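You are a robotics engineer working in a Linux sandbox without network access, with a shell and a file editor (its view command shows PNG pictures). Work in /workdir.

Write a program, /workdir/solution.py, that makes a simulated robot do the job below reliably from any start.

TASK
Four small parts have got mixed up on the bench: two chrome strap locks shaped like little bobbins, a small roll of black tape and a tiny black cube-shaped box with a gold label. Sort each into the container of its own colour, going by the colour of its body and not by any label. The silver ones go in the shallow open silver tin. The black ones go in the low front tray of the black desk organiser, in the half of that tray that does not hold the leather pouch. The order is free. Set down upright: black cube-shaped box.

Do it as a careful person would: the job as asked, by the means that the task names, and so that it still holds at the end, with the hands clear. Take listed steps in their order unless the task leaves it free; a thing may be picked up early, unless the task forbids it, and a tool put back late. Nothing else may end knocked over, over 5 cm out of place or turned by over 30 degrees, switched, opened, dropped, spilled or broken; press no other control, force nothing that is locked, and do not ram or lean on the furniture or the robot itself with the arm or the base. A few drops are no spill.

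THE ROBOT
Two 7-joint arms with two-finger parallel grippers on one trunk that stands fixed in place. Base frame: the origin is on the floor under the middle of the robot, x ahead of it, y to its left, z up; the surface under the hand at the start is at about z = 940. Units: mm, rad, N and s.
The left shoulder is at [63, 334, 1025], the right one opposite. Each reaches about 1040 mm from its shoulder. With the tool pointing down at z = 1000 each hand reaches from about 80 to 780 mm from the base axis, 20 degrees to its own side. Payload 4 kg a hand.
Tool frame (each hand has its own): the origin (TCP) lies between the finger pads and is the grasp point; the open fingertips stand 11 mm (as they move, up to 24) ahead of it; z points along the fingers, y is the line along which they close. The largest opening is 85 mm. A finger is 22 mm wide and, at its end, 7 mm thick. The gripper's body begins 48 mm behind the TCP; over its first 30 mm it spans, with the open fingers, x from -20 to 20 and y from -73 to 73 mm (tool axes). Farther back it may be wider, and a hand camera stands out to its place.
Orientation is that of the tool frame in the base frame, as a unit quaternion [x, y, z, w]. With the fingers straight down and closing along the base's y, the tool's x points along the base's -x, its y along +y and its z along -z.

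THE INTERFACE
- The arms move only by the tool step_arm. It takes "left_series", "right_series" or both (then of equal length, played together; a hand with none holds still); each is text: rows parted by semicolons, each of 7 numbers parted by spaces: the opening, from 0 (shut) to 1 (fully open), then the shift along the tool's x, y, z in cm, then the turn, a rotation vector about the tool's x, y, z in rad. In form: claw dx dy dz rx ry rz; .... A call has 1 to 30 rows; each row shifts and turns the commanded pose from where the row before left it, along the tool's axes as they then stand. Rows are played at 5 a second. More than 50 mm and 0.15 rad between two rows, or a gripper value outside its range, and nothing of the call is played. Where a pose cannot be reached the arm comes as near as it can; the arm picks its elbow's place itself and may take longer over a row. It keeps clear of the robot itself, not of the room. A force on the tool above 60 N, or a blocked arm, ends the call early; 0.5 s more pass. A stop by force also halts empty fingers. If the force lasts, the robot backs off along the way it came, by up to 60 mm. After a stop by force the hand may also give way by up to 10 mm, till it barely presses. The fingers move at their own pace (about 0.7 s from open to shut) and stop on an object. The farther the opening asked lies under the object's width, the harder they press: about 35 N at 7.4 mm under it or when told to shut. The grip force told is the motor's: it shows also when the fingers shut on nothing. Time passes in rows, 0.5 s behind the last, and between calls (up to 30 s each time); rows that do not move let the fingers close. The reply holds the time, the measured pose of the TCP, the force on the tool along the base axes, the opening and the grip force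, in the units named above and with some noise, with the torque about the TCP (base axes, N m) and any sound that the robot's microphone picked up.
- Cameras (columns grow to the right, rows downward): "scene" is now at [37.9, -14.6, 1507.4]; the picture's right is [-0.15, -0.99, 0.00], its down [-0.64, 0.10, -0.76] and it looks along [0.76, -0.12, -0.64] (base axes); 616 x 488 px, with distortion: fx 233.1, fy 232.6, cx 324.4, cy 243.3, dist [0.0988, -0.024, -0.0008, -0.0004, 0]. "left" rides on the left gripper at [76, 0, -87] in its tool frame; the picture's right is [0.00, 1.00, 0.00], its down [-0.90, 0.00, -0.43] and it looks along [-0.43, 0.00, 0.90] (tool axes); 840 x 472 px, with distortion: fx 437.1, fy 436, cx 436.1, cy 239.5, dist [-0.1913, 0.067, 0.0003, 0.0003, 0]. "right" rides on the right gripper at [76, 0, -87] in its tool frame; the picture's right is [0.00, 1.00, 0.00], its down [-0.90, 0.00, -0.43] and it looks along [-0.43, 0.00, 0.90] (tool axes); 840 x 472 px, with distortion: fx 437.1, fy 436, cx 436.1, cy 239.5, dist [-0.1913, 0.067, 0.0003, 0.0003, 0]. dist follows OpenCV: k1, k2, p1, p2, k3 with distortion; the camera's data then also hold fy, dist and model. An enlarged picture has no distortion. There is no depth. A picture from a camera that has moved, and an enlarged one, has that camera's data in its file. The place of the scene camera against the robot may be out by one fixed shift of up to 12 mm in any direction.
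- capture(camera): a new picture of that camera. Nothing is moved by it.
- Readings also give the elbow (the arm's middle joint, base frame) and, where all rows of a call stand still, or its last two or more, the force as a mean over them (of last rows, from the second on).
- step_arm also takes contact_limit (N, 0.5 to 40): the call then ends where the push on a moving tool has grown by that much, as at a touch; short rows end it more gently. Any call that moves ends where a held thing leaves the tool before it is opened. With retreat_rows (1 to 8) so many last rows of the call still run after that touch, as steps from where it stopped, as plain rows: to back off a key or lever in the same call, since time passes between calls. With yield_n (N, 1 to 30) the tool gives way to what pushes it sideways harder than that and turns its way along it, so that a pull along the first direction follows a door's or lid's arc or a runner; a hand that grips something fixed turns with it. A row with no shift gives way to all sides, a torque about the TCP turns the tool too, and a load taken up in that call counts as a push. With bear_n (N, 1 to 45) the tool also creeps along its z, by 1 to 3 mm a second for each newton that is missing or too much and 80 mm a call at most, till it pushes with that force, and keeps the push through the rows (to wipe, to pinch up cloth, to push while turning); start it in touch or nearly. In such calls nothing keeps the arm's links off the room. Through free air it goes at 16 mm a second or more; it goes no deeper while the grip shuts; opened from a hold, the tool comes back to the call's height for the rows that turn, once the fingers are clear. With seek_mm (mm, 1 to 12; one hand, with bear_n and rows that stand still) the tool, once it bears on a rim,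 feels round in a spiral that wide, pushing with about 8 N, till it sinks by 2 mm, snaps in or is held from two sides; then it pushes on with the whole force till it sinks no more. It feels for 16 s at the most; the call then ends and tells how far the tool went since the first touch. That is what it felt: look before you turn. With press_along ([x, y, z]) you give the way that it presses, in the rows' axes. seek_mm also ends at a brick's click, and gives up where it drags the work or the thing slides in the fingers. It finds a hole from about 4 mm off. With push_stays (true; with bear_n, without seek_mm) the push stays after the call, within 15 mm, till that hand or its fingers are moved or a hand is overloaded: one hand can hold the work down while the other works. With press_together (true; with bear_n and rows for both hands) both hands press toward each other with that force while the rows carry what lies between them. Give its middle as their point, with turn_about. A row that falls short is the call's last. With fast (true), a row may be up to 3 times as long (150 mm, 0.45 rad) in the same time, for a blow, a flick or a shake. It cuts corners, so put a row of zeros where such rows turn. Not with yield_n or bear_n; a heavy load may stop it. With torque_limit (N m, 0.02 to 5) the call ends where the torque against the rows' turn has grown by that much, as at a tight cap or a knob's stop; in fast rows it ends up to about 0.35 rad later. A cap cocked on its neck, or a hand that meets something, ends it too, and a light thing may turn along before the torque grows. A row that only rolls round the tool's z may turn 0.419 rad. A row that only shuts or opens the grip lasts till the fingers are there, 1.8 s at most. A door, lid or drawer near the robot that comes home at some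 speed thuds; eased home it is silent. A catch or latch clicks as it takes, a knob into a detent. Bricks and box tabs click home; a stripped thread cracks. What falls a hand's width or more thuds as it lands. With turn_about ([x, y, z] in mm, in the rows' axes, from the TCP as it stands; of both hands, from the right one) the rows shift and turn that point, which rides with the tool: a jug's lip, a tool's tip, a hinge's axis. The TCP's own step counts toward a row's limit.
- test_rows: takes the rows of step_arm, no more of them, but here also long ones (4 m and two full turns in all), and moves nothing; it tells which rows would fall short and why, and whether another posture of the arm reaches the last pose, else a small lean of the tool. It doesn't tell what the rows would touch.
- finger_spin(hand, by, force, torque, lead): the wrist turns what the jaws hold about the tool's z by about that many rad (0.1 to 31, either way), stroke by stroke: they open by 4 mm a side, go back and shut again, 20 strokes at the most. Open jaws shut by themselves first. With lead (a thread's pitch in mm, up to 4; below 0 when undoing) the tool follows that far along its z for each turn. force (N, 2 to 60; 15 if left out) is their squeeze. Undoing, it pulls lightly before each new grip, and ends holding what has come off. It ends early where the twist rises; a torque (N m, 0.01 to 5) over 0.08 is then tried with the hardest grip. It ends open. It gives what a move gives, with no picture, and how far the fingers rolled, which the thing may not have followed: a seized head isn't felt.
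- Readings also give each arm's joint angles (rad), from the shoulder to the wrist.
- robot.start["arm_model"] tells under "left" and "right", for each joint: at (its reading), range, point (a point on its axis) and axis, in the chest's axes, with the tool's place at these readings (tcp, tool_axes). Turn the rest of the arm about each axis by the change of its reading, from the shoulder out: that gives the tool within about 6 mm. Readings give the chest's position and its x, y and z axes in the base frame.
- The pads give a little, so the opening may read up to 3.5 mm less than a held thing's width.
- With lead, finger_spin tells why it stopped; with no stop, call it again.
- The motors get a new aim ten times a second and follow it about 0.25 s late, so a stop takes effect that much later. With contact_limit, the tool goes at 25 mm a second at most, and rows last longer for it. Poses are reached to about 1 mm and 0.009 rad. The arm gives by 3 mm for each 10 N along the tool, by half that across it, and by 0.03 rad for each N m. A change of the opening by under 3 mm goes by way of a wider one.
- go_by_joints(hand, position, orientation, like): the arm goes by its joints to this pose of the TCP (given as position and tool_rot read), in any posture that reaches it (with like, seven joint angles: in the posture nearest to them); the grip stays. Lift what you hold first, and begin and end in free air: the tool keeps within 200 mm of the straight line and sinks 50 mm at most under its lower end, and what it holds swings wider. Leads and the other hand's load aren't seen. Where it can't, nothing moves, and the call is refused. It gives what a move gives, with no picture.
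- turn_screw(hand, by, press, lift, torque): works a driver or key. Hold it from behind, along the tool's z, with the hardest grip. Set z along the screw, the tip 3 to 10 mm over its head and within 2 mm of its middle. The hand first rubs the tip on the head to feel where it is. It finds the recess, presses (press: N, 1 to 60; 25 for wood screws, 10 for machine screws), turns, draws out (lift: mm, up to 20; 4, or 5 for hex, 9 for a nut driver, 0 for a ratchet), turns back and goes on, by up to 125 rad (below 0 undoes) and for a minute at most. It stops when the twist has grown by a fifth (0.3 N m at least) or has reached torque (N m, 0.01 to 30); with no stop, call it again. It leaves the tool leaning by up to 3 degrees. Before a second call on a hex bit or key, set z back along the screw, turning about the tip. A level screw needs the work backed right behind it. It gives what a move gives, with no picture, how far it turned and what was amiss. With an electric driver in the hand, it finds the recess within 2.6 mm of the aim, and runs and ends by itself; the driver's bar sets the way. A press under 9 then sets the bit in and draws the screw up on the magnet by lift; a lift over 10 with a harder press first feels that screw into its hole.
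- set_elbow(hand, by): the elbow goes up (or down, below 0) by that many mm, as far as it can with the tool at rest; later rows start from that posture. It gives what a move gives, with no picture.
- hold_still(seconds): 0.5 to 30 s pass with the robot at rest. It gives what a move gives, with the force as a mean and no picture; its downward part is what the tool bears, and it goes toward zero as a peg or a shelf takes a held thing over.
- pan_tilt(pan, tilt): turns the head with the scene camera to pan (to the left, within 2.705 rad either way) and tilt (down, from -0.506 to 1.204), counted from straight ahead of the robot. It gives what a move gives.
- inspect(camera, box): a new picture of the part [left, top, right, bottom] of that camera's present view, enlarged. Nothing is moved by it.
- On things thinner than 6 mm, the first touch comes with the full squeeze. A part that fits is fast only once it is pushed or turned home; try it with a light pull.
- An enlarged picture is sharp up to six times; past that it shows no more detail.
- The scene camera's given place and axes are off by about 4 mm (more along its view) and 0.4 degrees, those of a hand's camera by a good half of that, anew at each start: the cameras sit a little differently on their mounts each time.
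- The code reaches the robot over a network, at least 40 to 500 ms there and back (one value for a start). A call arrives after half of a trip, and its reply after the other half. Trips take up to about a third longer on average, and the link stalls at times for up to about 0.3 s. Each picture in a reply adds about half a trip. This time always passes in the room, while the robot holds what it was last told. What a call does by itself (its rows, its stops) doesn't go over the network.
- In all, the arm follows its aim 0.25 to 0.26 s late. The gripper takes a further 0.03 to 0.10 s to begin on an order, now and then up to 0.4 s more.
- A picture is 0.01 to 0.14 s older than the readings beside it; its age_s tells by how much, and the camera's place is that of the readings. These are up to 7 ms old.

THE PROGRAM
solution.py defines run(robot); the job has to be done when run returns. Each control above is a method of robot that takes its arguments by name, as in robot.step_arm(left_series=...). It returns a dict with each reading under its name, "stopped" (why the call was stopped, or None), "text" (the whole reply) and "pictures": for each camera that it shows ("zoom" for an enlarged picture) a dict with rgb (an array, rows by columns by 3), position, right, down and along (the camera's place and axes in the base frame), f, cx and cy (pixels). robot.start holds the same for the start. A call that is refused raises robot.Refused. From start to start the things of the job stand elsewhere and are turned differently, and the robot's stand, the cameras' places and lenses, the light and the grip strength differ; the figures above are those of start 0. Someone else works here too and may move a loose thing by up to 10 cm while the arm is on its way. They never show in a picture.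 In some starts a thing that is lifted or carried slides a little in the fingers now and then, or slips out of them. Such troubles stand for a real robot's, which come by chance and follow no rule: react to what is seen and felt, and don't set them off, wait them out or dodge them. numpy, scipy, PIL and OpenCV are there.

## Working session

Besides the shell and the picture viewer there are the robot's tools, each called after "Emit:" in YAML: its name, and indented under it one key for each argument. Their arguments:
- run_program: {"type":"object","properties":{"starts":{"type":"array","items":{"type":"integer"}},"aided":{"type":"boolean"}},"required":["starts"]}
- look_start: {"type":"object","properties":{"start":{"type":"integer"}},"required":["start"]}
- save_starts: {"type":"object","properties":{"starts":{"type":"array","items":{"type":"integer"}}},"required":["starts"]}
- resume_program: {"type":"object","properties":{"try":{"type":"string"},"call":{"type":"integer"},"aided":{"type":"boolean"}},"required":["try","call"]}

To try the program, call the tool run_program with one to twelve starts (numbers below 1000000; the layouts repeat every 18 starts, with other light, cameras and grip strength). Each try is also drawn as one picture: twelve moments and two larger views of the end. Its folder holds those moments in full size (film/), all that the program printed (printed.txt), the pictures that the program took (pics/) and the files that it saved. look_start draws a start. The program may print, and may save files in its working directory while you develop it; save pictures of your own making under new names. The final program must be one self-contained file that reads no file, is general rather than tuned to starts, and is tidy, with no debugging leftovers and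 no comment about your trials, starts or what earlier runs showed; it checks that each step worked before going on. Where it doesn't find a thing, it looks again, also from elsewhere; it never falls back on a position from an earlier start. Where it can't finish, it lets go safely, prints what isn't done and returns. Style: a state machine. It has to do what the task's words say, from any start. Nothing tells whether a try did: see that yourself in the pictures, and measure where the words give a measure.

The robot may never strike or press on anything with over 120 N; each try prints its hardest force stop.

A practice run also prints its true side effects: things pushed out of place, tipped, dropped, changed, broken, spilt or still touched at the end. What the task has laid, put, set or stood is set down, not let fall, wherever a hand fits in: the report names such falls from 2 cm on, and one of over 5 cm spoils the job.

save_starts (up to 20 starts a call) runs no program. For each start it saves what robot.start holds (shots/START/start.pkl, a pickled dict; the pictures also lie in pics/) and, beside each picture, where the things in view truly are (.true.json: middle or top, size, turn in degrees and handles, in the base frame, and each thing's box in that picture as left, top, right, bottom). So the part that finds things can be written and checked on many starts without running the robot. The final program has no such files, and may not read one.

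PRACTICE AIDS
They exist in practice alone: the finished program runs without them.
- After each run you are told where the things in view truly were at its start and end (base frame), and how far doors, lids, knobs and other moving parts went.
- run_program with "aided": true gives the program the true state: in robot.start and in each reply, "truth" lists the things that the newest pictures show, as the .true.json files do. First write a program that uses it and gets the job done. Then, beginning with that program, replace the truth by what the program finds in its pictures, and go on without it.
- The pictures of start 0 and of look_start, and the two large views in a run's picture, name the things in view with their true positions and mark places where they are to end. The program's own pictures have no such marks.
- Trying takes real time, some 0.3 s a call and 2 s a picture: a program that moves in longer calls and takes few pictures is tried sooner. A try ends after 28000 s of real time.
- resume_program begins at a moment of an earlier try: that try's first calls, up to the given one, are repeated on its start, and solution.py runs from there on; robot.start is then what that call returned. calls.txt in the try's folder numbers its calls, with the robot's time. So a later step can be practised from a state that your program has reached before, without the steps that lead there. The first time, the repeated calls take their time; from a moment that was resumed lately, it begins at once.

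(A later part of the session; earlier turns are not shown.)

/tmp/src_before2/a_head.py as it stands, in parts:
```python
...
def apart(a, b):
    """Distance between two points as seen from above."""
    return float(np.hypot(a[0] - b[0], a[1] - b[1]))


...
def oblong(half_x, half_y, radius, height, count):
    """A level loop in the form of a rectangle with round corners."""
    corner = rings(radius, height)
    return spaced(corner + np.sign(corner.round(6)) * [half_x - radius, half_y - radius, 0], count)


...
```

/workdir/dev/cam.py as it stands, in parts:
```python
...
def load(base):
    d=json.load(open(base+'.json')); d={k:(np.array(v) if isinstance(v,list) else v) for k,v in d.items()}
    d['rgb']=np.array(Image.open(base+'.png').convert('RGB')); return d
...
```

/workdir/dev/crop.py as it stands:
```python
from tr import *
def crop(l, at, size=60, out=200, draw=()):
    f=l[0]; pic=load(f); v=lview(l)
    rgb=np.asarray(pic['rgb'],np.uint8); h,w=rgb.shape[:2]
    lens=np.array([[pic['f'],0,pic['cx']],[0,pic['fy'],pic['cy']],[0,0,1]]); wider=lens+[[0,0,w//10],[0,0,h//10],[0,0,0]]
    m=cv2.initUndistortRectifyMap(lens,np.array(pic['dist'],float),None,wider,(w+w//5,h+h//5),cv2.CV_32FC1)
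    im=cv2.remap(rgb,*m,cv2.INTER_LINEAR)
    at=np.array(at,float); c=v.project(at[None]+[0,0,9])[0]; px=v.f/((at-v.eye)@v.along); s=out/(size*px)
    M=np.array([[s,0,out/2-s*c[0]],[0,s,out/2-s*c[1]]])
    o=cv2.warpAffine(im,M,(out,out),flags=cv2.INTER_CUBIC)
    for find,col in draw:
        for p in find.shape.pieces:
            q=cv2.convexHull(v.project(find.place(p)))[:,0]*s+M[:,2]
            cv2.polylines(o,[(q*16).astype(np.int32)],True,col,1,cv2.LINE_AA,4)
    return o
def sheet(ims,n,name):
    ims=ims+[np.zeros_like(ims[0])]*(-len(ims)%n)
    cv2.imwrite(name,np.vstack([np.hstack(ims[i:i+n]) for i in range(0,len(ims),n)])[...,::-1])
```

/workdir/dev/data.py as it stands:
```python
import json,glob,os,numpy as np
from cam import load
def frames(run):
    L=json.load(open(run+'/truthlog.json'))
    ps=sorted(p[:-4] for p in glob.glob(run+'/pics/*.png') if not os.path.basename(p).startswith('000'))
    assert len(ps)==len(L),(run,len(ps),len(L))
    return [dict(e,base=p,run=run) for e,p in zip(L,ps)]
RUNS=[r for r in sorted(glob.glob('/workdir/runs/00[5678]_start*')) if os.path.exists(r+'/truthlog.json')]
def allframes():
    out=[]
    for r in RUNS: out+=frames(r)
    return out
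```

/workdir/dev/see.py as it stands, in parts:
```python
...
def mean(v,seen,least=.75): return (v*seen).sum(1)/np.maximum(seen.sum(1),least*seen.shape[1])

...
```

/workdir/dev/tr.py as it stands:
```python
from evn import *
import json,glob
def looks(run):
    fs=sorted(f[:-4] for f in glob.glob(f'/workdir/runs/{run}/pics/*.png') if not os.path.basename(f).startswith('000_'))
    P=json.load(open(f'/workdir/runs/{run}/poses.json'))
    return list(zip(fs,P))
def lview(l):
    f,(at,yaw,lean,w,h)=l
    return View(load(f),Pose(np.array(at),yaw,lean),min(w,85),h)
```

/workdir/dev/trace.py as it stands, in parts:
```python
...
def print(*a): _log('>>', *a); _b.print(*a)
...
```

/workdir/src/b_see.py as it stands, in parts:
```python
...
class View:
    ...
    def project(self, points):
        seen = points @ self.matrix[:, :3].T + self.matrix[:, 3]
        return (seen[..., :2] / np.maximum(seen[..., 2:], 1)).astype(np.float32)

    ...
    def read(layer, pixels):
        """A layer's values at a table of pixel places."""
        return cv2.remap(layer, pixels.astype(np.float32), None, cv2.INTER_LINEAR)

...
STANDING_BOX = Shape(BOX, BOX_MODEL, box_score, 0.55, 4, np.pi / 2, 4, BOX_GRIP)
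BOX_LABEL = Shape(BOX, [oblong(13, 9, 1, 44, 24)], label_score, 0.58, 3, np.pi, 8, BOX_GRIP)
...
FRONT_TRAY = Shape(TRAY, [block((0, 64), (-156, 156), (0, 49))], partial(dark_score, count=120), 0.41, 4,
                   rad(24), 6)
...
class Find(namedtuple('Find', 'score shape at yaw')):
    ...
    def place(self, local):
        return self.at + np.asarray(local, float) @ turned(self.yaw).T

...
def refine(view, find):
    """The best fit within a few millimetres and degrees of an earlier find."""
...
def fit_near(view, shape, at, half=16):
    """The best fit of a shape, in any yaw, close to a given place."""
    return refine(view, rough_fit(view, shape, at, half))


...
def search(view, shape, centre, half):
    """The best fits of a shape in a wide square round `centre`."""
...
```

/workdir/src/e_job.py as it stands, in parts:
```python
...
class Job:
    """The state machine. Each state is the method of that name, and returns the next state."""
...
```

Emit:
run_program:
  starts: [108,109,110,111,112,113,114,115,116]

```text
start 108: the program ran to its end; ended at 202 s after 109 calls; force stops 0; side effects: none; picture: runs/025_start108/film.png
truly, at the start (base frame, mm): chrome strap lock middle [302.0, -126.0, 952.0], turned -149.0 degrees; pick tin middle [558.0, -22.0, 950.0], turned -1.0 degrees; chrome strap lock middle [427.0, -81.0, 952.0], turned 67.0 degrees; roll of black tape middle [317.0, -263.0, 949.0], turned 43.0 degrees; organiser front tray top [766.0, 260.0, 944.0], turned 0.0 degrees; black shim box middle [470.0, -220.0, 959.0], turned 0.0 degrees; seventh string fine tuner middle [368.0, 138.0, 1011.0], turned to -0.0 degrees (shut -900.0, open 900.0); sixth string fine tuner middle [378.0, 137.0, 1010.0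], turned to -0.0 degrees (shut -900.0, open 900.0); fifth string fine tuner middle [389.0, 136.0, 1010.0], turned to -0.0 degrees (shut -900.0, open 900.0); fourth string fine tuner middle [399.0, 135.0, 1010.0], turned to -0.0 degrees (shut -900.0, open 900.0); third string fine tuner middle [410.0, 134.0, 1010.0], turned to -0.0 degrees (shut -900.0, open 900.0); second string fine tuner middle [420.0, 132.0, 1010.0], turned to -0.0 degrees (shut -900.0, open 900.0); first string fine tuner middle [431.0, 131.0, 1011.0], turned to -0.0 degrees (shut -900.0, open 900.0); floating bridge middle [401.0, 157.0, 1002.0], turned to 0.0 degrees (shut 0.0, open 11.0); strap button middle [393.0, 58.0, 966.0], turned to -0.0 degrees (shut 0.0, open 360.0); tremolo arm middle [506.0, 172.0, 1040.0], turned to 0.1 degrees (shut 0.0, open -100.0)
truly, at the end (base frame, mm): chrome strap lock middle [544.0, -23.0, 956.0], turned -148.0 degrees; pick tin middle [558.0, -22.0, 950.0], turned -1.0 degrees; chrome strap lock middle [576.0, -23.0, 956.0], turned 50.0 degrees; roll of black tape middle [768.0, 297.0, 957.0], turned 43.0 degrees; organiser front tray top [766.0, 260.0, 944.0], turned 0.0 degrees; black shim box middle [776.0, 239.0, 967.0], turned 0.0 degrees; high e string middle [453.0, 491.0, 1055.0], slid to -0.0 (shut 0.0, open 3.0); high b string middle [444.0, 492.0, 1055.0], slid to -0.0 (shut 0.0, open 3.0); electric guitar middle [427.0, 546.0, 1024.0], turned -4.0 degrees; third string middle [436.0, 493.0, 1055.0], slid to -0.0 (shut 0.0, open 3.0); fourth string middle [427.0, 493.0, 1055.0], slid to -0.0 (shut 0.0, open 3.0); tremolo arm middle [506.0, 172.0, 1040.0], turned to 0.1 degrees (shut 0.0, open -100.0); fifth string middle [418.0, 494.0,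 1055.0], slid to -0.0 (shut 0.0, open 3.0); low e string middle [410.0, 494.0, 1055.0], slid to -0.0 (shut 0.0, open 3.0); low b string middle [401.0, 495.0, 1055.0], slid to -0.0 (shut 0.0, open 3.0); pickup switch middle [513.0, 192.0, 1014.0], turned to 30.0 degrees (shut -30.0, open 30.0)
truly, parts that move: seventh string fine tuner turns from -900 (shut) to 900 (open) degrees: -0 at the start, -0 to -0 on the way, -0 at the end; sixth string fine tuner turns from -900 (shut) to 900 (open) degrees: -0 at the start, -0 to -0 on the way, -0 at the end; fifth string fine tuner turns from -900 (shut) to 900 (open) degrees: -0 at the start, -0 to -0 on the way, -0 at the end; fourth string fine tuner turns from -900 (shut) to 900 (open) degrees: -0 at the start, -0 to -0 on the way, -0 at the end; third string fine tuner turns from -900 (shut) to 900 (open) degrees: -0 at the start, -0 to -0 on the way, -0 at the end; second string fine tuner turns from -900 (shut) to 900 (open) degrees: -0 at the start, -0 to -0 on the way, -0 at the end; first string fine tuner turns from -900 (shut) to 900 (open) degrees: -0 at the start, -0 to -0 on the way, -0 at the end; floating bridge turns from 0 (shut) to 11 (open) degrees: 0 at the start, 0 to 0 on the way, 0 at the end
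The box does not show in the organiser.
Not done: the box was not seen in the organiser.

start 109: the program ran to its end; ended at 140 s after 78 calls; force stops 0; side effects: none; picture: runs/025_start109/film.png
truly, at the start (base frame, mm): chrome strap lock middle [261.0, -125.0, 952.0], turned -92.0 degrees; pick tin middle [521.0, -92.0, 950.0], turned 169.0 degrees; chrome strap lock middle [190.0, -331.0, 952.0], turned 22.0 degrees; roll of black tape middle [332.0, -137.0, 949.0], turned 100.0 degrees; organiser front tray top [716.0, 210.0, 944.0], turned 0.0 degrees; black shim box middle [420.0, -270.0, 959.0], turned 0.0 degrees; second string fine tuner middle [370.0, 82.0, 1010.0], turned to -0.0 degrees (shut -900.0, open 900.0); first string fine tuner middle [381.0, 81.0, 1011.0], turned to -0.0 degrees (shut -900.0, open 900.0); third string fine tuner middle [360.0, 84.0, 1010.0], turned to -0.0 degrees (shut -900.0, open 900.0); fourth string fine tuner middle [349.0, 85.0, 1010.0], turned to -0.0 degrees (shut -900.0, open 900.0); fifth string fine tuner middle [339.0, 86.0, 1010.0], turned to -0.0 degrees (shut -900.0, open 900.0); sixth string fine tuner middle [328.0, 87.0, 1010.0], turned to -0.0 degrees (shut -900.0, open 900.0); tremolo arm middle [456.0, 122.0, 1040.0], turned to 0.1 degrees (shut 0.0, open -100.0); seventh string fine tuner middle [318.0, 88.0, 1011.0], turned to -0.0 degrees (shut -900.0, open 900.0); floating bridge middle [351.0, 107.0, 1002.0], turned to 0.0 degrees (shut 0.0, open 11.0); guitar volume knob middle [435.0, 114.0, 1009.0], turned to 0.0 degrees (shut 0.0, open 300.0)
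truly, at the end (base frame, mm): chrome strap lock middle [503.0, -92.0, 956.0], turned -92.0 degrees; pick tin middle [521.0, -92.0, 950.0], turned 169.0 degrees; chrome strap lock middle [538.0, -95.0, 956.0], turned 22.0 degrees; roll of black tape middle [716.0, 250.0, 957.0], turned 99.0 degrees; organiser front tray top [716.0, 210.0, 944.0], turned 0.0 degrees; black shim box middle [721.0, 191.0, 967.0], turned 0.0 degrees; high e string middle [403.0, 441.0, 1055.0], slid to -0.0 (shut 0.0, open 3.0); high b string middle [394.0, 442.0, 1055.0], slid to -0.0 (shut 0.0, open 3.0); third string middle [386.0, 443.0, 1055.0], slid to -0.0 (shut 0.0, open 3.0); fourth string middle [377.0, 443.0, 1055.0], slid to -0.0 (shut 0.0, open 3.0); fifth string middle [368.0, 444.0, 1055.0], slid to -0.0 (shut 0.0, open 3.0); low e string middle [360.0, 444.0, 1055.0], slid to -0.0 (shut 0.0, open 3.0); low b string middle [351.0, 445.0, 1055.0], slid to -0.0 (shut 0.0, open 3.0); electric guitar middle [377.0, 496.0, 1024.0], turned -4.0 degrees; tremolo arm middle [456.0, 122.0, 1040.0], turned to 0.1 degrees (shut 0.0, open -100.0); pickup switch middle [463.0, 142.0, 1014.0], turned to 30.0 degrees (shut -30.0, open 30.0)
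truly, parts that move: second string fine tuner turns from -900 (shut) to 900 (open) degrees: -0 at the start, -0 to -0 on the way, -0 at the end; first string fine tuner turns from -900 (shut) to 900 (open) degrees: -0 at the start, -0 to -0 on the way, -0 at the end; third string fine tuner turns from -900 (shut) to 900 (open) degrees: -0 at the start, -0 to -0 on the way, -0 at the end; fourth string fine tuner turns from -900 (shut) to 900 (open) degrees: -0 at the start, -0 to -0 on the way, -0 at the end; fifth string fine tuner turns from -900 (shut) to 900 (open) degrees: -0 at the start, -0 to -0 on the way, -0 at the end; sixth string fine tuner turns from -900 (shut) to 900 (open) degrees: -0 at the start, -0 to -0 on the way, -0 at the end; tremolo arm turns from 0 (shut) to -100 (open) degrees: 0.1 at the start, 0.1 to 0.1 on the way, 0.1 at the end; seventh string fine tuner turns from -900 (shut) to 900 (open) degrees: -0 at the start, -0 to -0 on the way, -0 at the end
All four parts are in their containers.

start 110: the program ran to its end; ended at 142 s after 78 calls; force stops 0; side effects: none; picture: runs/025_start110/film.png
truly, at the start (base frame, mm): chrome strap lock middle [344.0, -217.0, 952.0], turned 41.0 degrees; pick tin middle [711.0, -129.0, 950.0], turned -175.0 degrees; chrome strap lock middle [336.0, -294.0, 952.0], turned -134.0 degrees; roll of black tape middle [274.0, -268.0, 949.0], turned 111.0 degrees; organiser front tray top [766.0, 210.0, 944.0], turned 0.0 degrees; black shim box middle [470.0, -270.0, 959.0], turned 0.0 degrees; first string fine tuner middle [431.0, 81.0, 1011.0], turned to -0.0 degrees (shut -900.0, open 900.0); tremolo arm middle [506.0, 122.0, 1040.0], turned to 0.1 degrees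 (shut 0.0, open -100.0); second string fine tuner middle [420.0, 82.0, 1010.0], turned to -0.0 degrees (shut -900.0, open 900.0); third string fine tuner middle [410.0, 84.0, 1010.0], turned to -0.0 degrees (shut -900.0, open 900.0); guitar tone knob middle [519.0, 68.0, 1004.0], turned to 300.0 degrees (shut 0.0, open 300.0); fourth string fine tuner middle [399.0, 85.0, 1010.0], turned to -0.0 degrees (shut -900.0, open 900.0); fifth string fine tuner middle [389.0, 86.0, 1010.0], turned to -0.0 degrees (shut -900.0, open 900.0); guitar volume knob middle [485.0, 114.0, 1009.0], turned to 0.0 degrees (shut 0.0, open 300.0); sixth string fine tuner middle [378.0, 87.0, 1010.0], turned to -0.0 degrees (shut -900.0, open 900.0); seventh string fine tuner middle [368.0, 88.0, 1011.0], turned to -0.0 degrees (shut -900.0, open 900.0)
truly, at the end (base frame, mm): chrome strap lock middle [694.0, -128.0, 956.0], turned 41.0 degrees; pick tin middle [711.0, -129.0, 950.0], turned -175.0 degrees; chrome strap lock middle [728.0, -122.0, 956.0], turned -74.0 degrees; roll of black tape middle [767.0, 249.0, 957.0], turned 110.0 degrees; organiser front tray top [766.0, 210.0, 944.0], turned 0.0 degrees; black shim box middle [771.0, 190.0, 967.0], turned 0.0 degrees; high e string middle [453.0, 441.0, 1055.0], slid to -0.0 (shut 0.0, open 3.0); high b string middle [444.0, 442.0, 1055.0], slid to -0.0 (shut 0.0, open 3.0); third string middle [436.0, 443.0, 1055.0], slid to -0.0 (shut 0.0, open 3.0); fourth string middle [427.0, 443.0, 1055.0], slid to -0.0 (shut 0.0, open 3.0); fifth string middle [418.0, 444.0, 1055.0], slid to -0.0 (shut 0.0, open 3.0); low e string middle [410.0, 444.0, 1055.0], slid to -0.0 (shut 0.0, open 3.0); low b string middle [401.0, 445.0, 1055.0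], slid to -0.0 (shut 0.0, open 3.0); electric guitar middle [427.0, 496.0, 1024.0], turned -4.0 degrees; tremolo arm middle [506.0, 122.0, 1040.0], turned to 0.1 degrees (shut 0.0, open -100.0); rubber work mat middle [444.0, 341.0, 941.0], turned 0.0 degrees
truly, parts that move: first string fine tuner turns from -900 (shut) to 900 (open) degrees: -0 at the start, -0 to -0 on the way, -0 at the end; tremolo arm turns from 0 (shut) to -100 (open) degrees: 0.1 at the start, 0.1 to 0.1 on the way, 0.1 at the end; second string fine tuner turns from -900 (shut) to 900 (open) degrees: -0 at the start, -0 to -0 on the way, -0 at the end; third string fine tuner turns from -900 (shut) to 900 (open) degrees: -0 at the start, -0 to -0 on the way, -0 at the end; guitar tone knob turns from 0 (shut) to 300 (open) degrees: 300 at the start, 300 to 300 on the way, 300 at the end; fourth string fine tuner turns from -900 (shut) to 900 (open) degrees: -0 at the start, -0 to -0 on the way, -0 at the end; fifth string fine tuner turns from -900 (shut) to 900 (open) degrees: -0 at the start, -0 to -0 on the way, -0 at the end; guitar volume knob turns from 0 (shut) to 300 (open) degrees: 0 at the start, 0 to 0 on the way, 0 at the end
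All four parts are in their containers.

start 111: the program ran to its end; ended at 141 s after 78 calls; force stops 0; side effects: none; picture: runs/025_start111/film.png
truly, at the start (base frame, mm): chrome strap lock middle [540.0, -88.0, 952.0], turned 22.0 degrees; pick tin middle [643.0, -93.0, 950.0], turned -10.0 degrees; chrome strap lock middle [299.0, -390.0, 952.0], turned 159.0 degrees; roll of black tape middle [377.0, -339.0, 949.0], turned -17.0 degrees; organiser front tray top [766.0, 210.0, 944.0], turned 0.0 degrees; black shim box middle [470.0, -270.0, 959.0], turned 0.0 degrees; seventh string fine tuner middle [368.0, 88.0, 1011.0], turned to -0.0 degrees (shut -900.0, open 900.0); sixth string fine tuner middle [378.0, 87.0, 1010.0], turned to -0.0 degrees (shut -900.0, open 900.0); fifth string fine tuner middle [389.0, 86.0, 1010.0], turned to -0.0 degrees (shut -900.0, open 900.0); fourth string fine tuner middle [399.0, 85.0, 1010.0], turned to -0.0 degrees (shut -900.0, open 900.0); third string fine tuner middle [410.0, 84.0, 1010.0], turned to -0.0 degrees (shut -900.0, open 900.0); second string fine tuner middle [420.0, 82.0, 1010.0], turned to -0.0 degrees (shut -900.0, open 900.0); first string fine tuner middle [431.0, 81.0, 1011.0], turned to -0.0 degrees (shut -900.0, open 900.0); floating bridge middle [401.0, 107.0, 1002.0], turned to 0.0 degrees (shut 0.0, open 11.0); tremolo arm middle [506.0, 122.0, 1040.0], turned to 0.1 degrees (shut 0.0, open -100.0); guitar volume knob middle [485.0, 114.0, 1009.0], turned to 0.0 degrees (shut 0.0, open 300.0)
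truly, at the end (base frame, mm): chrome strap lock middle [660.0, -94.0, 956.0], turned 53.0 degrees; pick tin middle [643.0, -93.0, 950.0], turned -10.0 degrees; chrome strap lock middle [625.0, -91.0, 956.0], turned 175.0 degrees; roll of black tape middle [766.0, 248.0, 957.0], turned 27.0 degrees; organiser front tray top [766.0, 210.0, 944.0], turned 0.0 degrees; black shim box middle [770.0, 190.0, 967.0], turned -1.0 degrees; high e string middle [453.0, 441.0, 1055.0], slid to -0.0 (shut 0.0, open 3.0); high b string middle [444.0, 442.0, 1055.0], slid to -0.0 (shut 0.0, open 3.0); third string middle [436.0, 443.0, 1055.0], slid to -0.0 (shut 0.0, open 3.0); fourth string middle [427.0, 443.0, 1055.0], slid to -0.0 (shut 0.0, open 3.0); fifth string middle [418.0, 444.0, 1055.0], slid to -0.0 (shut 0.0, open 3.0); low e string middle [410.0, 444.0, 1055.0], slid to -0.0 (shut 0.0, open 3.0); low b string middle [401.0, 445.0, 1055.0], slid to -0.0 (shut 0.0, open 3.0); electric guitar middle [427.0, 496.0, 1024.0], turned -4.0 degrees; tremolo arm middle [506.0, 122.0, 1040.0], turned to 0.1 degrees (shut 0.0, open -100.0); rubber work mat middle [444.0, 341.0, 941.0], turned 0.0 degrees
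truly, parts that move: seventh string fine tuner turns from -900 (shut) to 900 (open) degrees: -0 at the start, -0 to -0 on the way, -0 at the end; sixth string fine tuner turns from -900 (shut) to 900 (open) degrees: -0 at the start, -0 to -0 on the way, -0 at the end; fifth string fine tuner turns from -900 (shut) to 900 (open) degrees: -0 at the start, -0 to -0 on the way, -0 at the end; fourth string fine tuner turns from -900 (shut) to 900 (open) degrees: -0 at the start, -0 to -0 on the way, -0 at the end; third string fine tuner turns from -900 (shut) to 900 (open) degrees: -0 at the start, -0 to -0 on the way, -0 at the end; second string fine tuner turns from -900 (shut) to 900 (open) degrees: -0 at the start, -0 to -0 on the way, -0 at the end; first string fine tuner turns from -900 (shut) to 900 (open) degrees: -0 at the start, -0 to -0 on the way, -0 at the end; floating bridge turns from 0 (shut) to 11 (open) degrees: 0 at the start, 0 to 0 on the way, 0 at the end
All four parts are in their containers.

start 112: the program ran to its end; ended at 167 s after 78 calls; force stops 0; side effects: none; picture: runs/025_start112/film.png
truly, at the start (base frame, mm): chrome strap lock middle [327.0, -174.0, 952.0], turned -146.0 degrees; pick tin middle [644.0, -96.0, 950.0], turned -28.0 degrees; chrome strap lock middle [353.0, -263.0, 952.0], turned -78.0 degrees; roll of black tape middle [255.0, -118.0, 949.0], turned 37.0 degrees; organiser front tray top [716.0, 210.0, 944.0], turned 0.0 degrees; black shim box middle [420.0, -270.0, 959.0], turned 0.0 degrees; first string fine tuner middle [381.0, 81.0, 1011.0], turned to -0.0 degrees (shut -900.0, open 900.0); second string fine tuner middle [370.0, 82.0, 1010.0], turned to -0.0 degrees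 (shut -900.0, open 900.0); third string fine tuner middle [360.0, 84.0, 1010.0], turned to -0.0 degrees (shut -900.0, open 900.0); fourth string fine tuner middle [349.0, 85.0, 1010.0], turned to -0.0 degrees (shut -900.0, open 900.0); fifth string fine tuner middle [339.0, 86.0, 1010.0], turned to -0.0 degrees (shut -900.0, open 900.0); sixth string fine tuner middle [328.0, 87.0, 1010.0], turned to -0.0 degrees (shut -900.0, open 900.0); tremolo arm middle [456.0, 122.0, 1040.0], turned to 0.1 degrees (shut 0.0, open -100.0); seventh string fine tuner middle [318.0, 88.0, 1011.0], turned to -0.0 degrees (shut -900.0, open 900.0); floating bridge middle [351.0, 107.0, 1002.0], turned to 0.0 degrees (shut 0.0, open 11.0); guitar volume knob middle [435.0, 114.0, 1009.0], turned to 0.0 degrees (shut 0.0, open 300.0)
truly, at the end (base frame, mm): chrome strap lock middle [658.0, -106.0, 956.0], turned -145.0 degrees; pick tin middle [644.0, -96.0, 950.0], turned -28.0 degrees; chrome strap lock middle [629.0, -90.0, 956.0], turned -78.0 degrees; roll of black tape middle [716.0, 249.0, 957.0], turned 8.0 degrees; organiser front tray top [716.0, 210.0, 944.0], turned 0.0 degrees; black shim box middle [720.0, 191.0, 967.0], turned 0.0 degrees; high e string middle [403.0, 441.0, 1055.0], slid to -0.0 (shut 0.0, open 3.0); high b string middle [394.0, 442.0, 1055.0], slid to -0.0 (shut 0.0, open 3.0); third string middle [386.0, 443.0, 1055.0], slid to -0.0 (shut 0.0, open 3.0); fourth string middle [377.0, 443.0, 1055.0], slid to -0.0 (shut 0.0, open 3.0); fifth string middle [368.0, 444.0, 1055.0], slid to -0.0 (shut 0.0, open 3.0); low e string middle [360.0, 444.0, 1055.0], slid to -0.0 (shut 0.0, open 3.0); low b string middle [351.0, 445.0, 1055.0], slid to -0.0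 (shut 0.0, open 3.0); electric guitar middle [377.0, 496.0, 1024.0], turned -4.0 degrees; tremolo arm middle [456.0, 122.0, 1040.0], turned to 0.1 degrees (shut 0.0, open -100.0); yellow polishing cloth middle [574.0, 380.0, 952.0], its own corners [[538.0, 528.0, 946.0], [539.0, 231.0, 945.0], [595.0, 256.0, 961.0], [623.0, 534.0, 946.0]], 80% lying open
truly, parts that move: first string fine tuner turns from -900 (shut) to 900 (open) degrees: -0 at the start, -0 to -0 on the way, -0 at the end; second string fine tuner turns from -900 (shut) to 900 (open) degrees: -0 at the start, -0 to -0 on the way, -0 at the end; third string fine tuner turns from -900 (shut) to 900 (open) degrees: -0 at the start, -0 to -0 on the way, -0 at the end; fourth string fine tuner turns from -900 (shut) to 900 (open) degrees: -0 at the start, -0 to -0 on the way, -0 at the end; fifth string fine tuner turns from -900 (shut) to 900 (open) degrees: -0 at the start, -0 to -0 on the way, -0 at the end; sixth string fine tuner turns from -900 (shut) to 900 (open) degrees: -0 at the start, -0 to -0 on the way, -0 at the end; tremolo arm turns from 0 (shut) to -100 (open) degrees: 0.1 at the start, 0.1 to 0.1 on the way, 0.1 at the end; seventh string fine tuner turns from -900 (shut) to 900 (open) degrees: -0 at the start, -0 to -0 on the way, -0 at the end
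All four parts are in their containers.

start 113: the program ran to its end; ended at 154 s after 91 calls; force stops 0; side effects: none; picture: runs/025_start113/film.png
truly, at the start (base frame, mm): chrome strap lock middle [495.0, -188.0, 952.0], turned -95.0 degrees; pick tin middle [655.0, -64.0, 950.0], turned -1.0 degrees; chrome strap lock middle [337.0, -290.0, 952.0], turned 140.0 degrees; roll of black tape middle [232.0, -307.0, 949.0], turned 30.0 degrees; organiser front tray top [716.0, 260.0, 944.0], turned 0.0 degrees; black shim box middle [420.0, -220.0, 959.0], turned 0.0 degrees; first string fine tuner middle [381.0, 131.0, 1011.0], turned to -0.0 degrees (shut -900.0, open 900.0); second string fine tuner middle [370.0, 132.0, 1010.0], turned to -0.0 degrees (shut -900.0, open 900.0); third string fine tuner middle [360.0, 134.0, 1010.0], turned to -0.0 degrees (shut -900.0, open 900.0); fourth string fine tuner middle [349.0, 135.0, 1010.0], turned to -0.0 degrees (shut -900.0, open 900.0); fifth string fine tuner middle [339.0, 136.0, 1010.0], turned to -0.0 degrees (shut -900.0, open 900.0); sixth string fine tuner middle [328.0, 137.0, 1010.0], turned to -0.0 degrees (shut -900.0, open 900.0); seventh string fine tuner middle [318.0, 138.0, 1011.0], turned to -0.0 degrees (shut -900.0, open 900.0); tremolo arm middle [456.0, 172.0, 1040.0], turned to 0.1 degrees (shut 0.0, open -100.0); floating bridge middle [351.0, 157.0, 1002.0], turned to 0.0 degrees (shut 0.0, open 11.0); guitar tone knob middle [469.0, 118.0, 1004.0], turned to 300.0 degrees (shut 0.0, open 300.0)
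truly, at the end (base frame, mm): chrome strap lock middle [639.0, -67.0, 956.0], turned -95.0 degrees; pick tin middle [655.0, -64.0, 950.0], turned -1.0 degrees; chrome strap lock middle [673.0, -66.0, 956.0], turned 138.0 degrees; roll of black tape middle [716.0, 297.0, 957.0], turned 60.0 degrees; organiser front tray top [716.0, 260.0, 944.0], turned 0.0 degrees; black shim box middle [716.0, 240.0, 967.0], turned 0.0 degrees; tremolo arm middle [456.0, 172.0, 1040.0], turned to 0.1 degrees (shut 0.0, open -100.0); high e string middle [403.0, 491.0, 1055.0], slid to -0.0 (shut 0.0, open 3.0); high b string middle [394.0, 492.0, 1055.0], slid to -0.0 (shut 0.0, open 3.0); pickup switch middle [463.0, 192.0, 1014.0], turned to 30.0 degrees (shut -30.0, open 30.0); third string middle [386.0, 493.0, 1055.0], slid to -0.0 (shut 0.0, open 3.0); fourth string middle [377.0, 493.0, 1055.0], slid to -0.0 (shut 0.0, open 3.0); electric guitar middle [377.0, 546.0, 1024.0], turned -4.0 degrees; fifth string middle [368.0, 494.0, 1055.0], slid to -0.0 (shut 0.0, open 3.0); low e string middle [360.0, 494.0, 1055.0], slid to -0.0 (shut 0.0, open 3.0); low b string middle [351.0, 495.0, 1055.0], slid to -0.0 (shut 0.0, open 3.0)
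truly, parts that move: first string fine tuner turns from -900 (shut) to 900 (open) degrees: -0 at the start, -0 to -0 on the way, -0 at the end; second string fine tuner turns from -900 (shut) to 900 (open) degrees: -0 at the start, -0 to -0 on the way, -0 at the end; third string fine tuner turns from -900 (shut) to 900 (open) degrees: -0 at the start, -0 to -0 on the way, -0 at the end; fourth string fine tuner turns from -900 (shut) to 900 (open) degrees: -0 at the start, -0 to -0 on the way, -0 at the end; fifth string fine tuner turns from -900 (shut) to 900 (open) degrees: -0 at the start, -0 to -0 on the way, -0 at the end; sixth string fine tuner turns from -900 (shut) to 900 (open) degrees: -0 at the start, -0 to -0 on the way, -0 at the end; seventh string fine tuner turns from -900 (shut) to 900 (open) degrees: -0 at the start, -0 to -0 on the way, -0 at the end; tremolo arm turns from 0 (shut) to -100 (open) degrees: 0.1 at the start, 0.1 to 0.1 on the way, 0.1 at the end
Setback in APPROACH: the left arm fell short
All four parts are in their containers.

start 114: the program ran to its end; ended at 250 s after 105 calls; force stops 0; side effects: none; picture: runs/025_start114/film.png
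truly, at the start (base frame, mm): chrome strap lock middle [381.0, -58.0, 952.0], turned 82.0 degrees; pick tin middle [723.0, -59.0, 950.0], turned 34.0 degrees; chrome strap lock middle [463.0, -182.0, 952.0], turned 125.0 degrees; roll of black tape middle [338.0, -144.0, 949.0], turned 162.0 degrees; black shim box middle [520.0, -220.0, 959.0], turned 0.0 degrees; seventh string fine tuner middle [418.0, 138.0, 1011.0], turned to -0.0 degrees (shut -900.0, open 900.0); sixth string fine tuner middle [428.0, 137.0, 1010.0], turned to -0.0 degrees (shut -900.0, open 900.0); fifth string fine tuner middle [439.0, 136.0, 1010.0], turned to -0.0 degrees (shut -900.0, open 900.0); fourth string fine tuner middle [449.0, 135.0, 1010.0], turned to -0.0 degrees (shut -900.0, open 900.0); third string fine tuner middle [460.0, 134.0, 1010.0], turned to -0.0 degrees (shut -900.0, open 900.0); second string fine tuner middle [470.0, 132.0, 1010.0], turned to -0.0 degrees (shut -900.0, open 900.0); floating bridge middle [451.0, 157.0, 1002.0], turned to 0.0 degrees (shut 0.0, open 11.0); first string fine tuner middle [481.0, 131.0, 1011.0], turned to -0.0 degrees (shut -900.0, open 900.0); strap button middle [443.0, 58.0, 966.0], turned to -0.0 degrees (shut 0.0, open 360.0); pale green cloth middle [342.0, 41.0, 949.0], its own corners [[354.0, 79.0, 945.0], [390.0, 48.0, 965.0], [334.0, -10.0, 943.0], [290.0, 36.0, 946.0]], 98% lying open; guitar volume knob middle [535.0, 164.0, 1009.0], turned to 0.0 degrees (shut 0.0, open 300.0)
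truly, at the end (base frame, mm): chrome strap lock middle [710.0, -71.0, 956.0], turned 82.0 degrees; pick tin middle [723.0, -59.0, 950.0], turned 34.0 degrees; chrome strap lock middle [739.0, -49.0, 956.0], turned 125.0 degrees; roll of black tape middle [818.0, 299.0, 957.0], turned 162.0 degrees; organiser front tray top [816.0, 260.0, 944.0], turned 0.0 degrees; black shim box middle [826.0, 239.0, 967.0], turned 0.0 degrees; electric guitar middle [477.0, 546.0, 1024.0], turned -4.0 degrees; high b string middle [494.0, 492.0, 1055.0], slid to -0.0 (shut 0.0, open 3.0); third string middle [486.0, 493.0, 1055.0], slid to -0.0 (shut 0.0, open 3.0); high e string middle [503.0, 491.0, 1055.0], slid to -0.0 (shut 0.0, open 3.0); fourth string middle [477.0, 493.0, 1055.0], slid to -0.0 (shut 0.0, open 3.0); fifth string middle [468.0, 494.0, 1055.0], slid to -0.0 (shut 0.0, open 3.0); low e string middle [460.0, 494.0, 1055.0], slid to -0.0 (shut 0.0, open 3.0); low b string middle [451.0, 495.0, 1055.0], slid to -0.0 (shut 0.0, open 3.0); tremolo arm middle [556.0, 172.0, 1040.0], turned to 0.1 degrees (shut 0.0, open -100.0); guitar volume knob middle [535.0, 164.0, 1009.0], turned to 0.0 degrees (shut 0.0, open 300.0)
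truly, parts that move: seventh string fine tuner turns from -900 (shut) to 900 (open) degrees: -0 at the start, -0 to -0 on the way, -0 at the end; sixth string fine tuner turns from -900 (shut) to 900 (open) degrees: -0 at the start, -0 to -0 on the way, -0 at the end; fifth string fine tuner turns from -900 (shut) to 900 (open) degrees: -0 at the start, -0 to -0 on the way, -0 at the end; fourth string fine tuner turns from -900 (shut) to 900 (open) degrees: -0 at the start, -0 to -0 on the way, -0 at the end; third string fine tuner turns from -900 (shut) to 900 (open) degrees: -0 at the start, -0 to -0 on the way, -0 at the end; second string fine tuner turns from -900 (shut) to 900 (open) degrees: -0 at the start, -0 to -0 on the way, -0 at the end; floating bridge turns from 0 (shut) to 11 (open) degrees: 0 at the start, 0 to 0 on the way, 0 at the end; first string fine tuner turns from -900 (shut) to 900 (open) degrees: -0 at the start, -0 to -0 on the way, -0 at the end
The box does not show in the organiser.
Not done: the box was not seen in the organiser.

start 115: the program ran to its end; ended at 178 s after 103 calls; force stops 0; side effects: none; picture: runs/025_start115/film.png
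truly, at the start (base frame, mm): chrome strap lock middle [413.0, -178.0, 952.0], turned 159.0 degrees; pick tin middle [590.0, -85.0, 950.0], turned 104.0 degrees; chrome strap lock middle [314.0, -318.0, 952.0], turned -79.0 degrees; roll of black tape middle [229.0, -239.0, 949.0], turned 58.0 degrees; organiser front tray top [766.0, 210.0, 944.0], turned 0.0 degrees; black shim box middle [470.0, -270.0, 959.0], turned 0.0 degrees; seventh string fine tuner middle [368.0, 88.0, 1011.0], turned to -0.0 degrees (shut -900.0, open 900.0); sixth string fine tuner middle [378.0, 87.0, 1010.0], turned to -0.0 degrees (shut -900.0, open 900.0); fifth string fine tuner middle [389.0, 86.0, 1010.0], turned to -0.0 degrees (shut -900.0, open 900.0); fourth string fine tuner middle [399.0, 85.0, 1010.0], turned to -0.0 degrees (shut -900.0, open 900.0); third string fine tuner middle [410.0, 84.0, 1010.0], turned to -0.0 degrees (shut -900.0, open 900.0); second string fine tuner middle [420.0, 82.0, 1010.0], turned to -0.0 degrees (shut -900.0, open 900.0); first string fine tuner middle [431.0, 81.0, 1011.0], turned to -0.0 degrees (shut -900.0, open 900.0); floating bridge middle [401.0, 107.0, 1002.0], turned to 0.0 degrees (shut 0.0, open 11.0); tremolo arm middle [506.0, 122.0, 1040.0], turned to 0.1 degrees (shut 0.0, open -100.0); guitar volume knob middle [485.0, 114.0, 1009.0], turned to 0.0 degrees (shut 0.0, open 300.0)
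truly, at the end (base frame, mm): chrome strap lock middle [592.0, -104.0, 956.0], turned 146.0 degrees; pick tin middle [590.0, -85.0, 950.0], turned 104.0 degrees; chrome strap lock middle [586.0, -70.0, 956.0], turned -97.0 degrees; roll of black tape middle [769.0, 260.0, 957.0], turned 60.0 degrees; organiser front tray top [766.0, 210.0, 944.0], turned 0.0 degrees; black shim box middle [769.0, 193.0, 967.0], turned -1.0 degrees; high e string middle [453.0, 441.0, 1055.0], slid to -0.0 (shut 0.0, open 3.0); high b string middle [444.0, 442.0, 1055.0], slid to -0.0 (shut 0.0, open 3.0); third string middle [436.0, 443.0, 1055.0], slid to -0.0 (shut 0.0, open 3.0); fourth string middle [427.0, 443.0, 1055.0], slid to -0.0 (shut 0.0, open 3.0); fifth string middle [418.0, 444.0, 1055.0], slid to -0.0 (shut 0.0, open 3.0); low e string middle [410.0, 444.0, 1055.0], slid to -0.0 (shut 0.0, open 3.0); low b string middle [401.0, 445.0, 1055.0], slid to -0.0 (shut 0.0, open 3.0); electric guitar middle [427.0, 496.0, 1024.0], turned -4.0 degrees; tremolo arm middle [506.0, 122.0, 1040.0], turned to 0.1 degrees (shut 0.0, open -100.0); rubber work mat middle [444.0, 341.0, 941.0], turned 0.0 degrees
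truly, parts that move: seventh string fine tuner turns from -900 (shut) to 900 (open) degrees: -0 at the start, -0 to -0 on the way, -0 at the end; sixth string fine tuner turns from -900 (shut) to 900 (open) degrees: -0 at the start, -0 to -0 on the way, -0 at the end; fifth string fine tuner turns from -900 (shut) to 900 (open) degrees: -0 at the start, -0 to -0 on the way, -0 at the end; fourth string fine tuner turns from -900 (shut) to 900 (open) degrees: -0 at the start, -0 to -0 on the way, -0 at the end; third string fine tuner turns from -900 (shut) to 900 (open) degrees: -0 at the start, -0 to -0 on the way, -0 at the end; second string fine tuner turns from -900 (shut) to 900 (open) degrees: -0 at the start, -0 to -0 on the way, -0 at the end; first string fine tuner turns from -900 (shut) to 900 (open) degrees: -0 at the start, -0 to -0 on the way, -0 at the end; floating bridge turns from 0 (shut) to 11 (open) degrees: 0 at the start, 0 to 0 on the way, 0 at the end
Setback in SET_DOWN: stopped in row 22 (left hand): the held thing left the tool; the commanded pose is now the measured one
All four parts are in their containers.

start 116: the program ran to its end; ended at 178 s after 78 calls; force stops 0; side effects: none; picture: runs/025_start116/film.png
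truly, at the start (base frame, mm): chrome strap lock middle [388.0, -70.0, 952.0], turned -158.0 degrees; pick tin middle [570.0, -40.0, 950.0], turned 90.0 degrees; chrome strap lock middle [383.0, -267.0, 952.0], turned -19.0 degrees; roll of black tape middle [186.0, -184.0, 949.0], turned -85.0 degrees; organiser front tray top [716.0, 260.0, 944.0], turned 0.0 degrees; black shim box middle [420.0, -220.0, 959.0], turned 0.0 degrees; second string fine tuner middle [370.0, 132.0, 1010.0], turned to -0.0 degrees (shut -900.0, open 900.0); first string fine tuner middle [381.0, 131.0, 1011.0], turned to -0.0 degrees (shut -900.0, open 900.0); third string fine tuner middle [360.0, 134.0, 1010.0], turned to -0.0 degrees (shut -900.0, open 900.0); fourth string fine tuner middle [349.0, 135.0, 1010.0], turned to -0.0 degrees (shut -900.0, open 900.0); black shim box lid middle [420.0, -220.0, 981.0], turned 0.0 degrees; fifth string fine tuner middle [339.0, 136.0, 1010.0], turned to -0.0 degrees (shut -900.0, open 900.0); sixth string fine tuner middle [328.0, 137.0, 1010.0], turned to -0.0 degrees (shut -900.0, open 900.0); seventh string fine tuner middle [318.0, 138.0, 1011.0], turned to -0.0 degrees (shut -900.0, open 900.0); tremolo arm middle [456.0, 172.0, 1040.0], turned to 0.1 degrees (shut 0.0, open -100.0); floating bridge middle [351.0, 157.0, 1002.0], turned to 0.0 degrees (shut 0.0, open 11.0)
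truly, at the end (base frame, mm): chrome strap lock middle [570.0, -58.0, 956.0], turned -159.0 degrees; pick tin middle [570.0, -40.0, 950.0], turned 90.0 degrees; chrome strap lock middle [568.0, -27.0, 956.0], turned -19.0 degrees; roll of black tape middle [718.0, 298.0, 957.0], turned -85.0 degrees; organiser front tray top [716.0, 260.0, 944.0], turned 0.0 degrees; black shim box middle [720.0, 240.0, 967.0], turned 0.0 degrees; tremolo arm middle [456.0, 172.0, 1040.0], turned to 0.1 degrees (shut 0.0, open -100.0); high e string middle [403.0, 491.0, 1055.0], slid to -0.0 (shut 0.0, open 3.0); high b string middle [394.0, 492.0, 1055.0], slid to -0.0 (shut 0.0, open 3.0); pickup switch middle [463.0, 192.0, 1014.0], turned to 30.0 degrees (shut -30.0, open 30.0); third string middle [386.0, 493.0, 1055.0], slid to -0.0 (shut 0.0, open 3.0); fourth string middle [377.0, 493.0, 1055.0], slid to -0.0 (shut 0.0, open 3.0); electric guitar middle [377.0, 546.0, 1024.0], turned -4.0 degrees; fifth string middle [368.0, 494.0, 1055.0], slid to -0.0 (shut 0.0, open 3.0); low e string middle [360.0, 494.0, 1055.0], slid to -0.0 (shut 0.0, open 3.0); low b string middle [351.0, 495.0, 1055.0], slid to -0.0 (shut 0.0, open 3.0)
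truly, parts that move: second string fine tuner turns from -900 (shut) to 900 (open) degrees: -0 at the start, -0 to -0 on the way, -0 at the end; first string fine tuner turns from -900 (shut) to 900 (open) degrees: -0 at the start, -0 to -0 on the way, -0 at the end; third string fine tuner turns from -900 (shut) to 900 (open) degrees: -0 at the start, -0 to -0 on the way, -0 at the end; fourth string fine tuner turns from -900 (shut) to 900 (open) degrees: -0 at the start, -0 to -0 on the way, -0 at the end; fifth string fine tuner turns from -900 (shut) to 900 (open) degrees: -0 at the start, -0 to -0 on the way, -0 at the end; sixth string fine tuner turns from -900 (shut) to 900 (open) degrees: -0 at the start, -0 to -0 on the way, -0 at the end; seventh string fine tuner turns from -900 (shut) to 900 (open) degrees: -0 at the start, -0 to -0 on the way, -0 at the end; tremolo arm turns from 0 (shut) to -100 (open) degrees: 0.1 at the start, 0.1 to 0.1 on the way, 0.1 at the end
All four parts are in their containers.
```

```bash
cd /workdir/dev; ls ../runs/025_start108/pics | grep png | tr '\n' ' '; echo; ls ../runs/025_start114/pics | grep png | tr '\n' ' '; echo; grep -n "" ../runs/025_start115/calls.txt | sed -n '52,72p' | cut -c1-110; cat evn.py | head -30
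```

```text
000_left.png 000_right.png 000_scene.png 002_left.png 005_left.png 009_right.png 011_right.png 013_right.png 015_right.png 018_right.png 020_right.png 026_right.png 028_right.png 031_right.png 039_right.png 041_right.png 043_right.png 049_right.png 052_right.png 059_right.png 065_left.png 067_left.png 080_left.png 083_left.png 085_left.png 097_left.png 100_left.png 102_left.png 104_left.png 107_left.png 112_right.png 114_right.png 117_right.png 119_right.png 122_right.png 124_right.png 127_right.png 129_right.png 131_right.png 
000_left.png 000_right.png 000_scene.png 002_left.png 005_left.png 009_right.png 011_right.png 014_right.png 016_right.png 019_right.png 021_right.png 028_right.png 030_right.png 038_right.png 041_right.png 043_right.png 050_right.png 052_right.png 060_right.png 066_left.png 068_left.png 081_left.png 084_left.png 086_left.png 098_left.png 101_left.png 103_left.png 105_left.png 110_right.png 113_right.png 115_right.png 118_right.png 120_right.png 123_right.png 125_right.png 127_right.png 130_right.png 
52:52 91.5 s step_arm
53:53 91.6 s capture
54:54 93.9 s step_arm
55:55 95.1 s step_arm
56:56 96.5 s step_arm
57:57 102.5 s step_arm
58:58 107.6 s step_arm
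59:59 108.4 s step_arm
60:60 110.0 s step_arm
61:61 111.2 s step_arm
62:62 114.2 s go_by_joints
63:63 117.2 s step_arm
64:64 117.3 s capture
65:65 119.2 s step_arm
66:66 119.3 s capture
67:67 121.2 s step_arm
68:68 121.3 s capture
69:69 123.8 s step_arm
70:70 123.8 s capture
71:71 125.5 s step_arm
72:72 125.6 s capture
import sys,time,importlib.util,os
from data import *
from cam import load
import cv2; cv2.setNumThreads(1)
src=''.join(open('/workdir/src/'+n).read() for n in sorted(os.listdir('/workdir/src')) if n.endswith('.py'))
exec(src)
np.set_printoptions(suppress=True,precision=2,linewidth=200)
def view(f):
    at,yaw,lean,w=f['pose']; held=f['tag'].startswith(('held','tin','before','over')) and f['tag']!='tin after'
    return View(load(f['base']),Pose(np.array(at),yaw,lean),min(w,85),held)
NAMES={LOCKS:'chrome strap lock',TAPE:'roll of black tape',BOX:'black shim box',TIN:'pick tin'}
```

```bash
cd /workdir/dev; cat > cr.py <<'E'
from crop import *
def guess(f,opening=85,held=False):
    "pose of the hand from the camera data of a picture"
    p=load(f); R=np.array([p['right'],p['down'],p['along']]).T
    A=R@np.linalg.inv(np.array([[0,1,0],[-.9,0,-.436],[-.436,0,.9]]).T)
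    at=np.array(p['position'])-A@[76,0,-87]
    return (f,(at,np.arctan2(-A[0,1],A[1,1]),np.arctan2(-A[2,0],-A[2,2]),opening,held))
E
python3 - <<'E'
from cr import *
ims=[]
for run,ns,at in (('025_start108',('097','104','107'),[776,239,948]),('025_start114',('098','103','105'),[826,239,948])):
    l=guess(f'/workdir/runs/{run}/pics/086_left' if '114' in run else f'/workdir/runs/{run}/pics/085_left')
    for n in ns:
        l=guess(f'/workdir/runs/{run}/pics/{n}_left'); v=lview(l)
        f=fit_near(v,BOX_LABEL,np.array(at,float)); print(run,n,round(f.score,2),f.at)
        px=v.project(f.place(oblong(9,5,1,44,24)))[None]; print('   warmth',v.read(v.warmth,px).mean(),'tone',v.read(v.tone,px).mean())
        ims.append(crop(l,np.array(at)+[0,0,30],130,330,[(f,(0,255,0))]))
sheet(ims,3,'/tmp/a.png')
E
```

```text
025_start108 097 0.49 [779.2 236.5 948. ]
   warmth 0.21806152 tone -0.9235652
025_start108 104 0.46 [780.7 236.5 948. ]
   warmth 0.20862035 tone -1.1340972
025_start108 107 0.55 [781.3  237.55 948.  ]
   warmth 0.20438208 tone -1.0039228
025_start114 098 0.49 [827.55 234.55 948.  ]
   warmth 0.16675384 tone -1.1960307
025_start114 103 0.44 [825.9  235.45 948.  ]
   warmth 0.15252009 tone -1.1655575
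025_start114 105 0.44 [826.05 237.4  948.  ]
   warmth 0.17793143 tone -1.1630224
```

View /tmp/a.png

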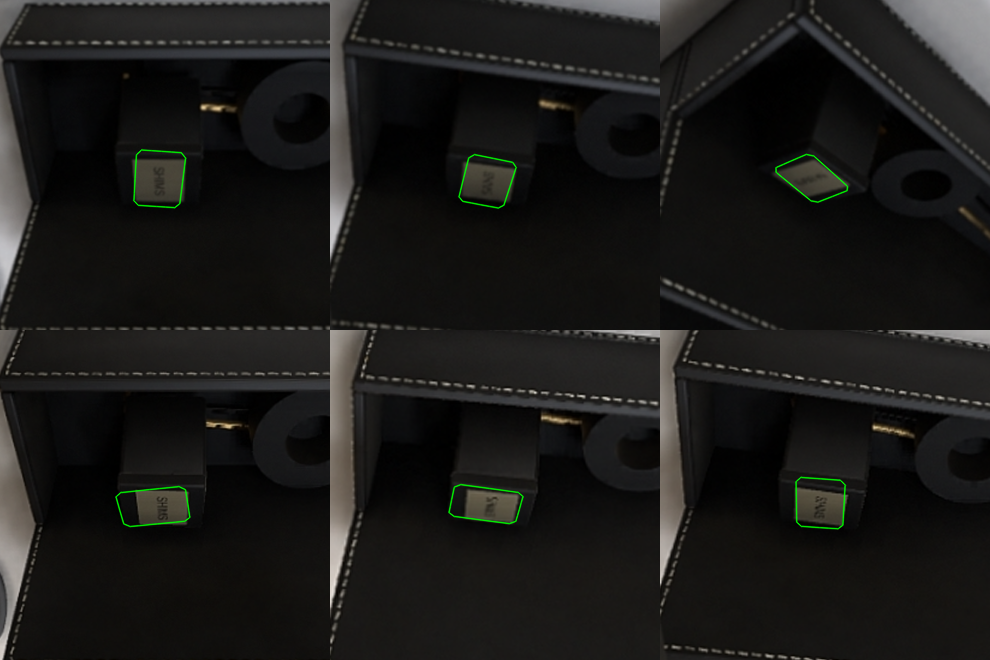

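```bash
cd /workdir/dev; cat > tb.py <<'E'
from cr import *
import re
from multiprocessing import Pool
T={108:(766,260,470,-220,776,768),109:(716,210,420,-270,721,716),110:(766,210,470,-270,771,767),111:(766,210,470,-270,770,766),112:(716,210,420,-270,720,716),113:(716,260,420,-220,716,716),114:(816,260,520,-220,826,818),115:(766,210,470,-270,769,769),116:(716,260,420,-220,720,718)}
def job(s):
    tx,ty,bx,by,ex,et=T[s]
    fs=sorted(f[:-4] for f in glob.glob(f'/workdir/runs/025_start{s}/pics/*_left.png'))[1:]
    ls=[guess(f) for f in fs]
    v=lview(ls[0]); f=search(v,FRONT_TRAY,*Job.TRAY_AREA)[0]; v=lview(ls[1]); t=refine(v,f)
    o=f'{s} tray err {t.at[0]-(tx-36):.1f} {t.at[1]-(ty+82):.1f} yaw {np.degrees(t.yaw):.1f} | end box {ex-tx} tape {et-tx} |'
    for f,(at,yaw,lean,w,h) in ls:
        if apart(at,[bx,by])<60:
            v=lview((f,(at,yaw,lean,58,False))); a=fit_near(v,STANDING_BOX,np.array([bx,by,940.])); b=fit_near(v,BOX_LABEL,np.array([bx,by,940.]))
            o+=f' z{at[2]:.0f} l{np.degrees(lean):.0f} box {a.score:.2f} {(a.at[:2]-[bx,by]).round(1)} label {b.score:.2f} {(b.at[:2]-[bx,by]).round(1)};'
    return o
if __name__=='__main__':
    for o in Pool(2).map(job,T): print(o)
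E
python3 tb.py
```

```text
108 tray err 2.0 0.2 yaw -0.4 | end box 10 tape 2 | z1048 l14 box 0.82 [-1.4 -1. ] label 0.75 [-3.4 -1. ]; z1005 l14 box 0.84 [-1.8 -0.6] label 0.68 [-4.4 -0.2];
109 tray err -1.2 3.8 yaw 0.0 | end box 5 tape 0 | z1047 l17 box 0.84 [0.6 0. ] label 0.78 [-1.8  0.5]; z1004 l17 box 0.85 [-0.4  0.4] label 0.66 [-3.6  0.2];
110 tray err 3.0 1.0 yaw -0.1 | end box 5 tape 1 | z1043 l22 box 0.84 [ 2.6 -1. ] label 0.75 [-0.4 -0.7]; z1001 l22 box 0.83 [ 3.2 -1. ] label 0.70 [-1.4 -1. ];
111 tray err 1.4 1.6 yaw -0.7 | end box 4 tape 0 | z1040 l21 box 0.83 [ 1.  -2.6] label 0.72 [-2.2 -2.5]; z1000 l21 box 0.82 [ 0.6 -2.6] label 0.62 [-4.  -2.2];
112 tray err 3.4 1.2 yaw 0.4 | end box 4 tape 0 | z1045 l18 box 0.82 [5.  0.6] label 0.75 [2.3 0.8]; z1002 l18 box 0.75 [4.  0.2] label 0.75 [3.1 0.8];
113 tray err 0.0 1.2 yaw -0.7 | end box 0 tape 0 | z1046 l13 box 0.79 [1. 2.] label 0.72 [-0.7  2. ]; z1002 l13 box 0.75 [1.4 2. ] label 0.69 [1.1 1.7];
114 tray err -1.4 1.2 yaw -0.1 | end box 10 tape 2 | z1041 l21 box 0.84 [-2. -1.] label 0.76 [-4.9 -0.6]; z1001 l22 box 0.84 [-2.4 -1. ] label 0.63 [-6.9 -1. ];
115 tray err 1.0 4.6 yaw -0.3 | end box 3 tape 3 | z1044 l22 box 0.84 [1.6 1.6] label 0.75 [-1.8  2. ]; z1001 l21 box 0.84 [1.6 1.2] label 0.70 [-2.6  1.2];
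116 tray err 2.4 1.8 yaw -0.3 | end box 4 tape 2 | z1048 l14 box 0.83 [ 1.6 -0.4] label 0.76 [-0.4 -0.6]; z1002 l14 box 0.84 [ 2.2 -0.4] label 0.75 [-0.7 -0.2];
```

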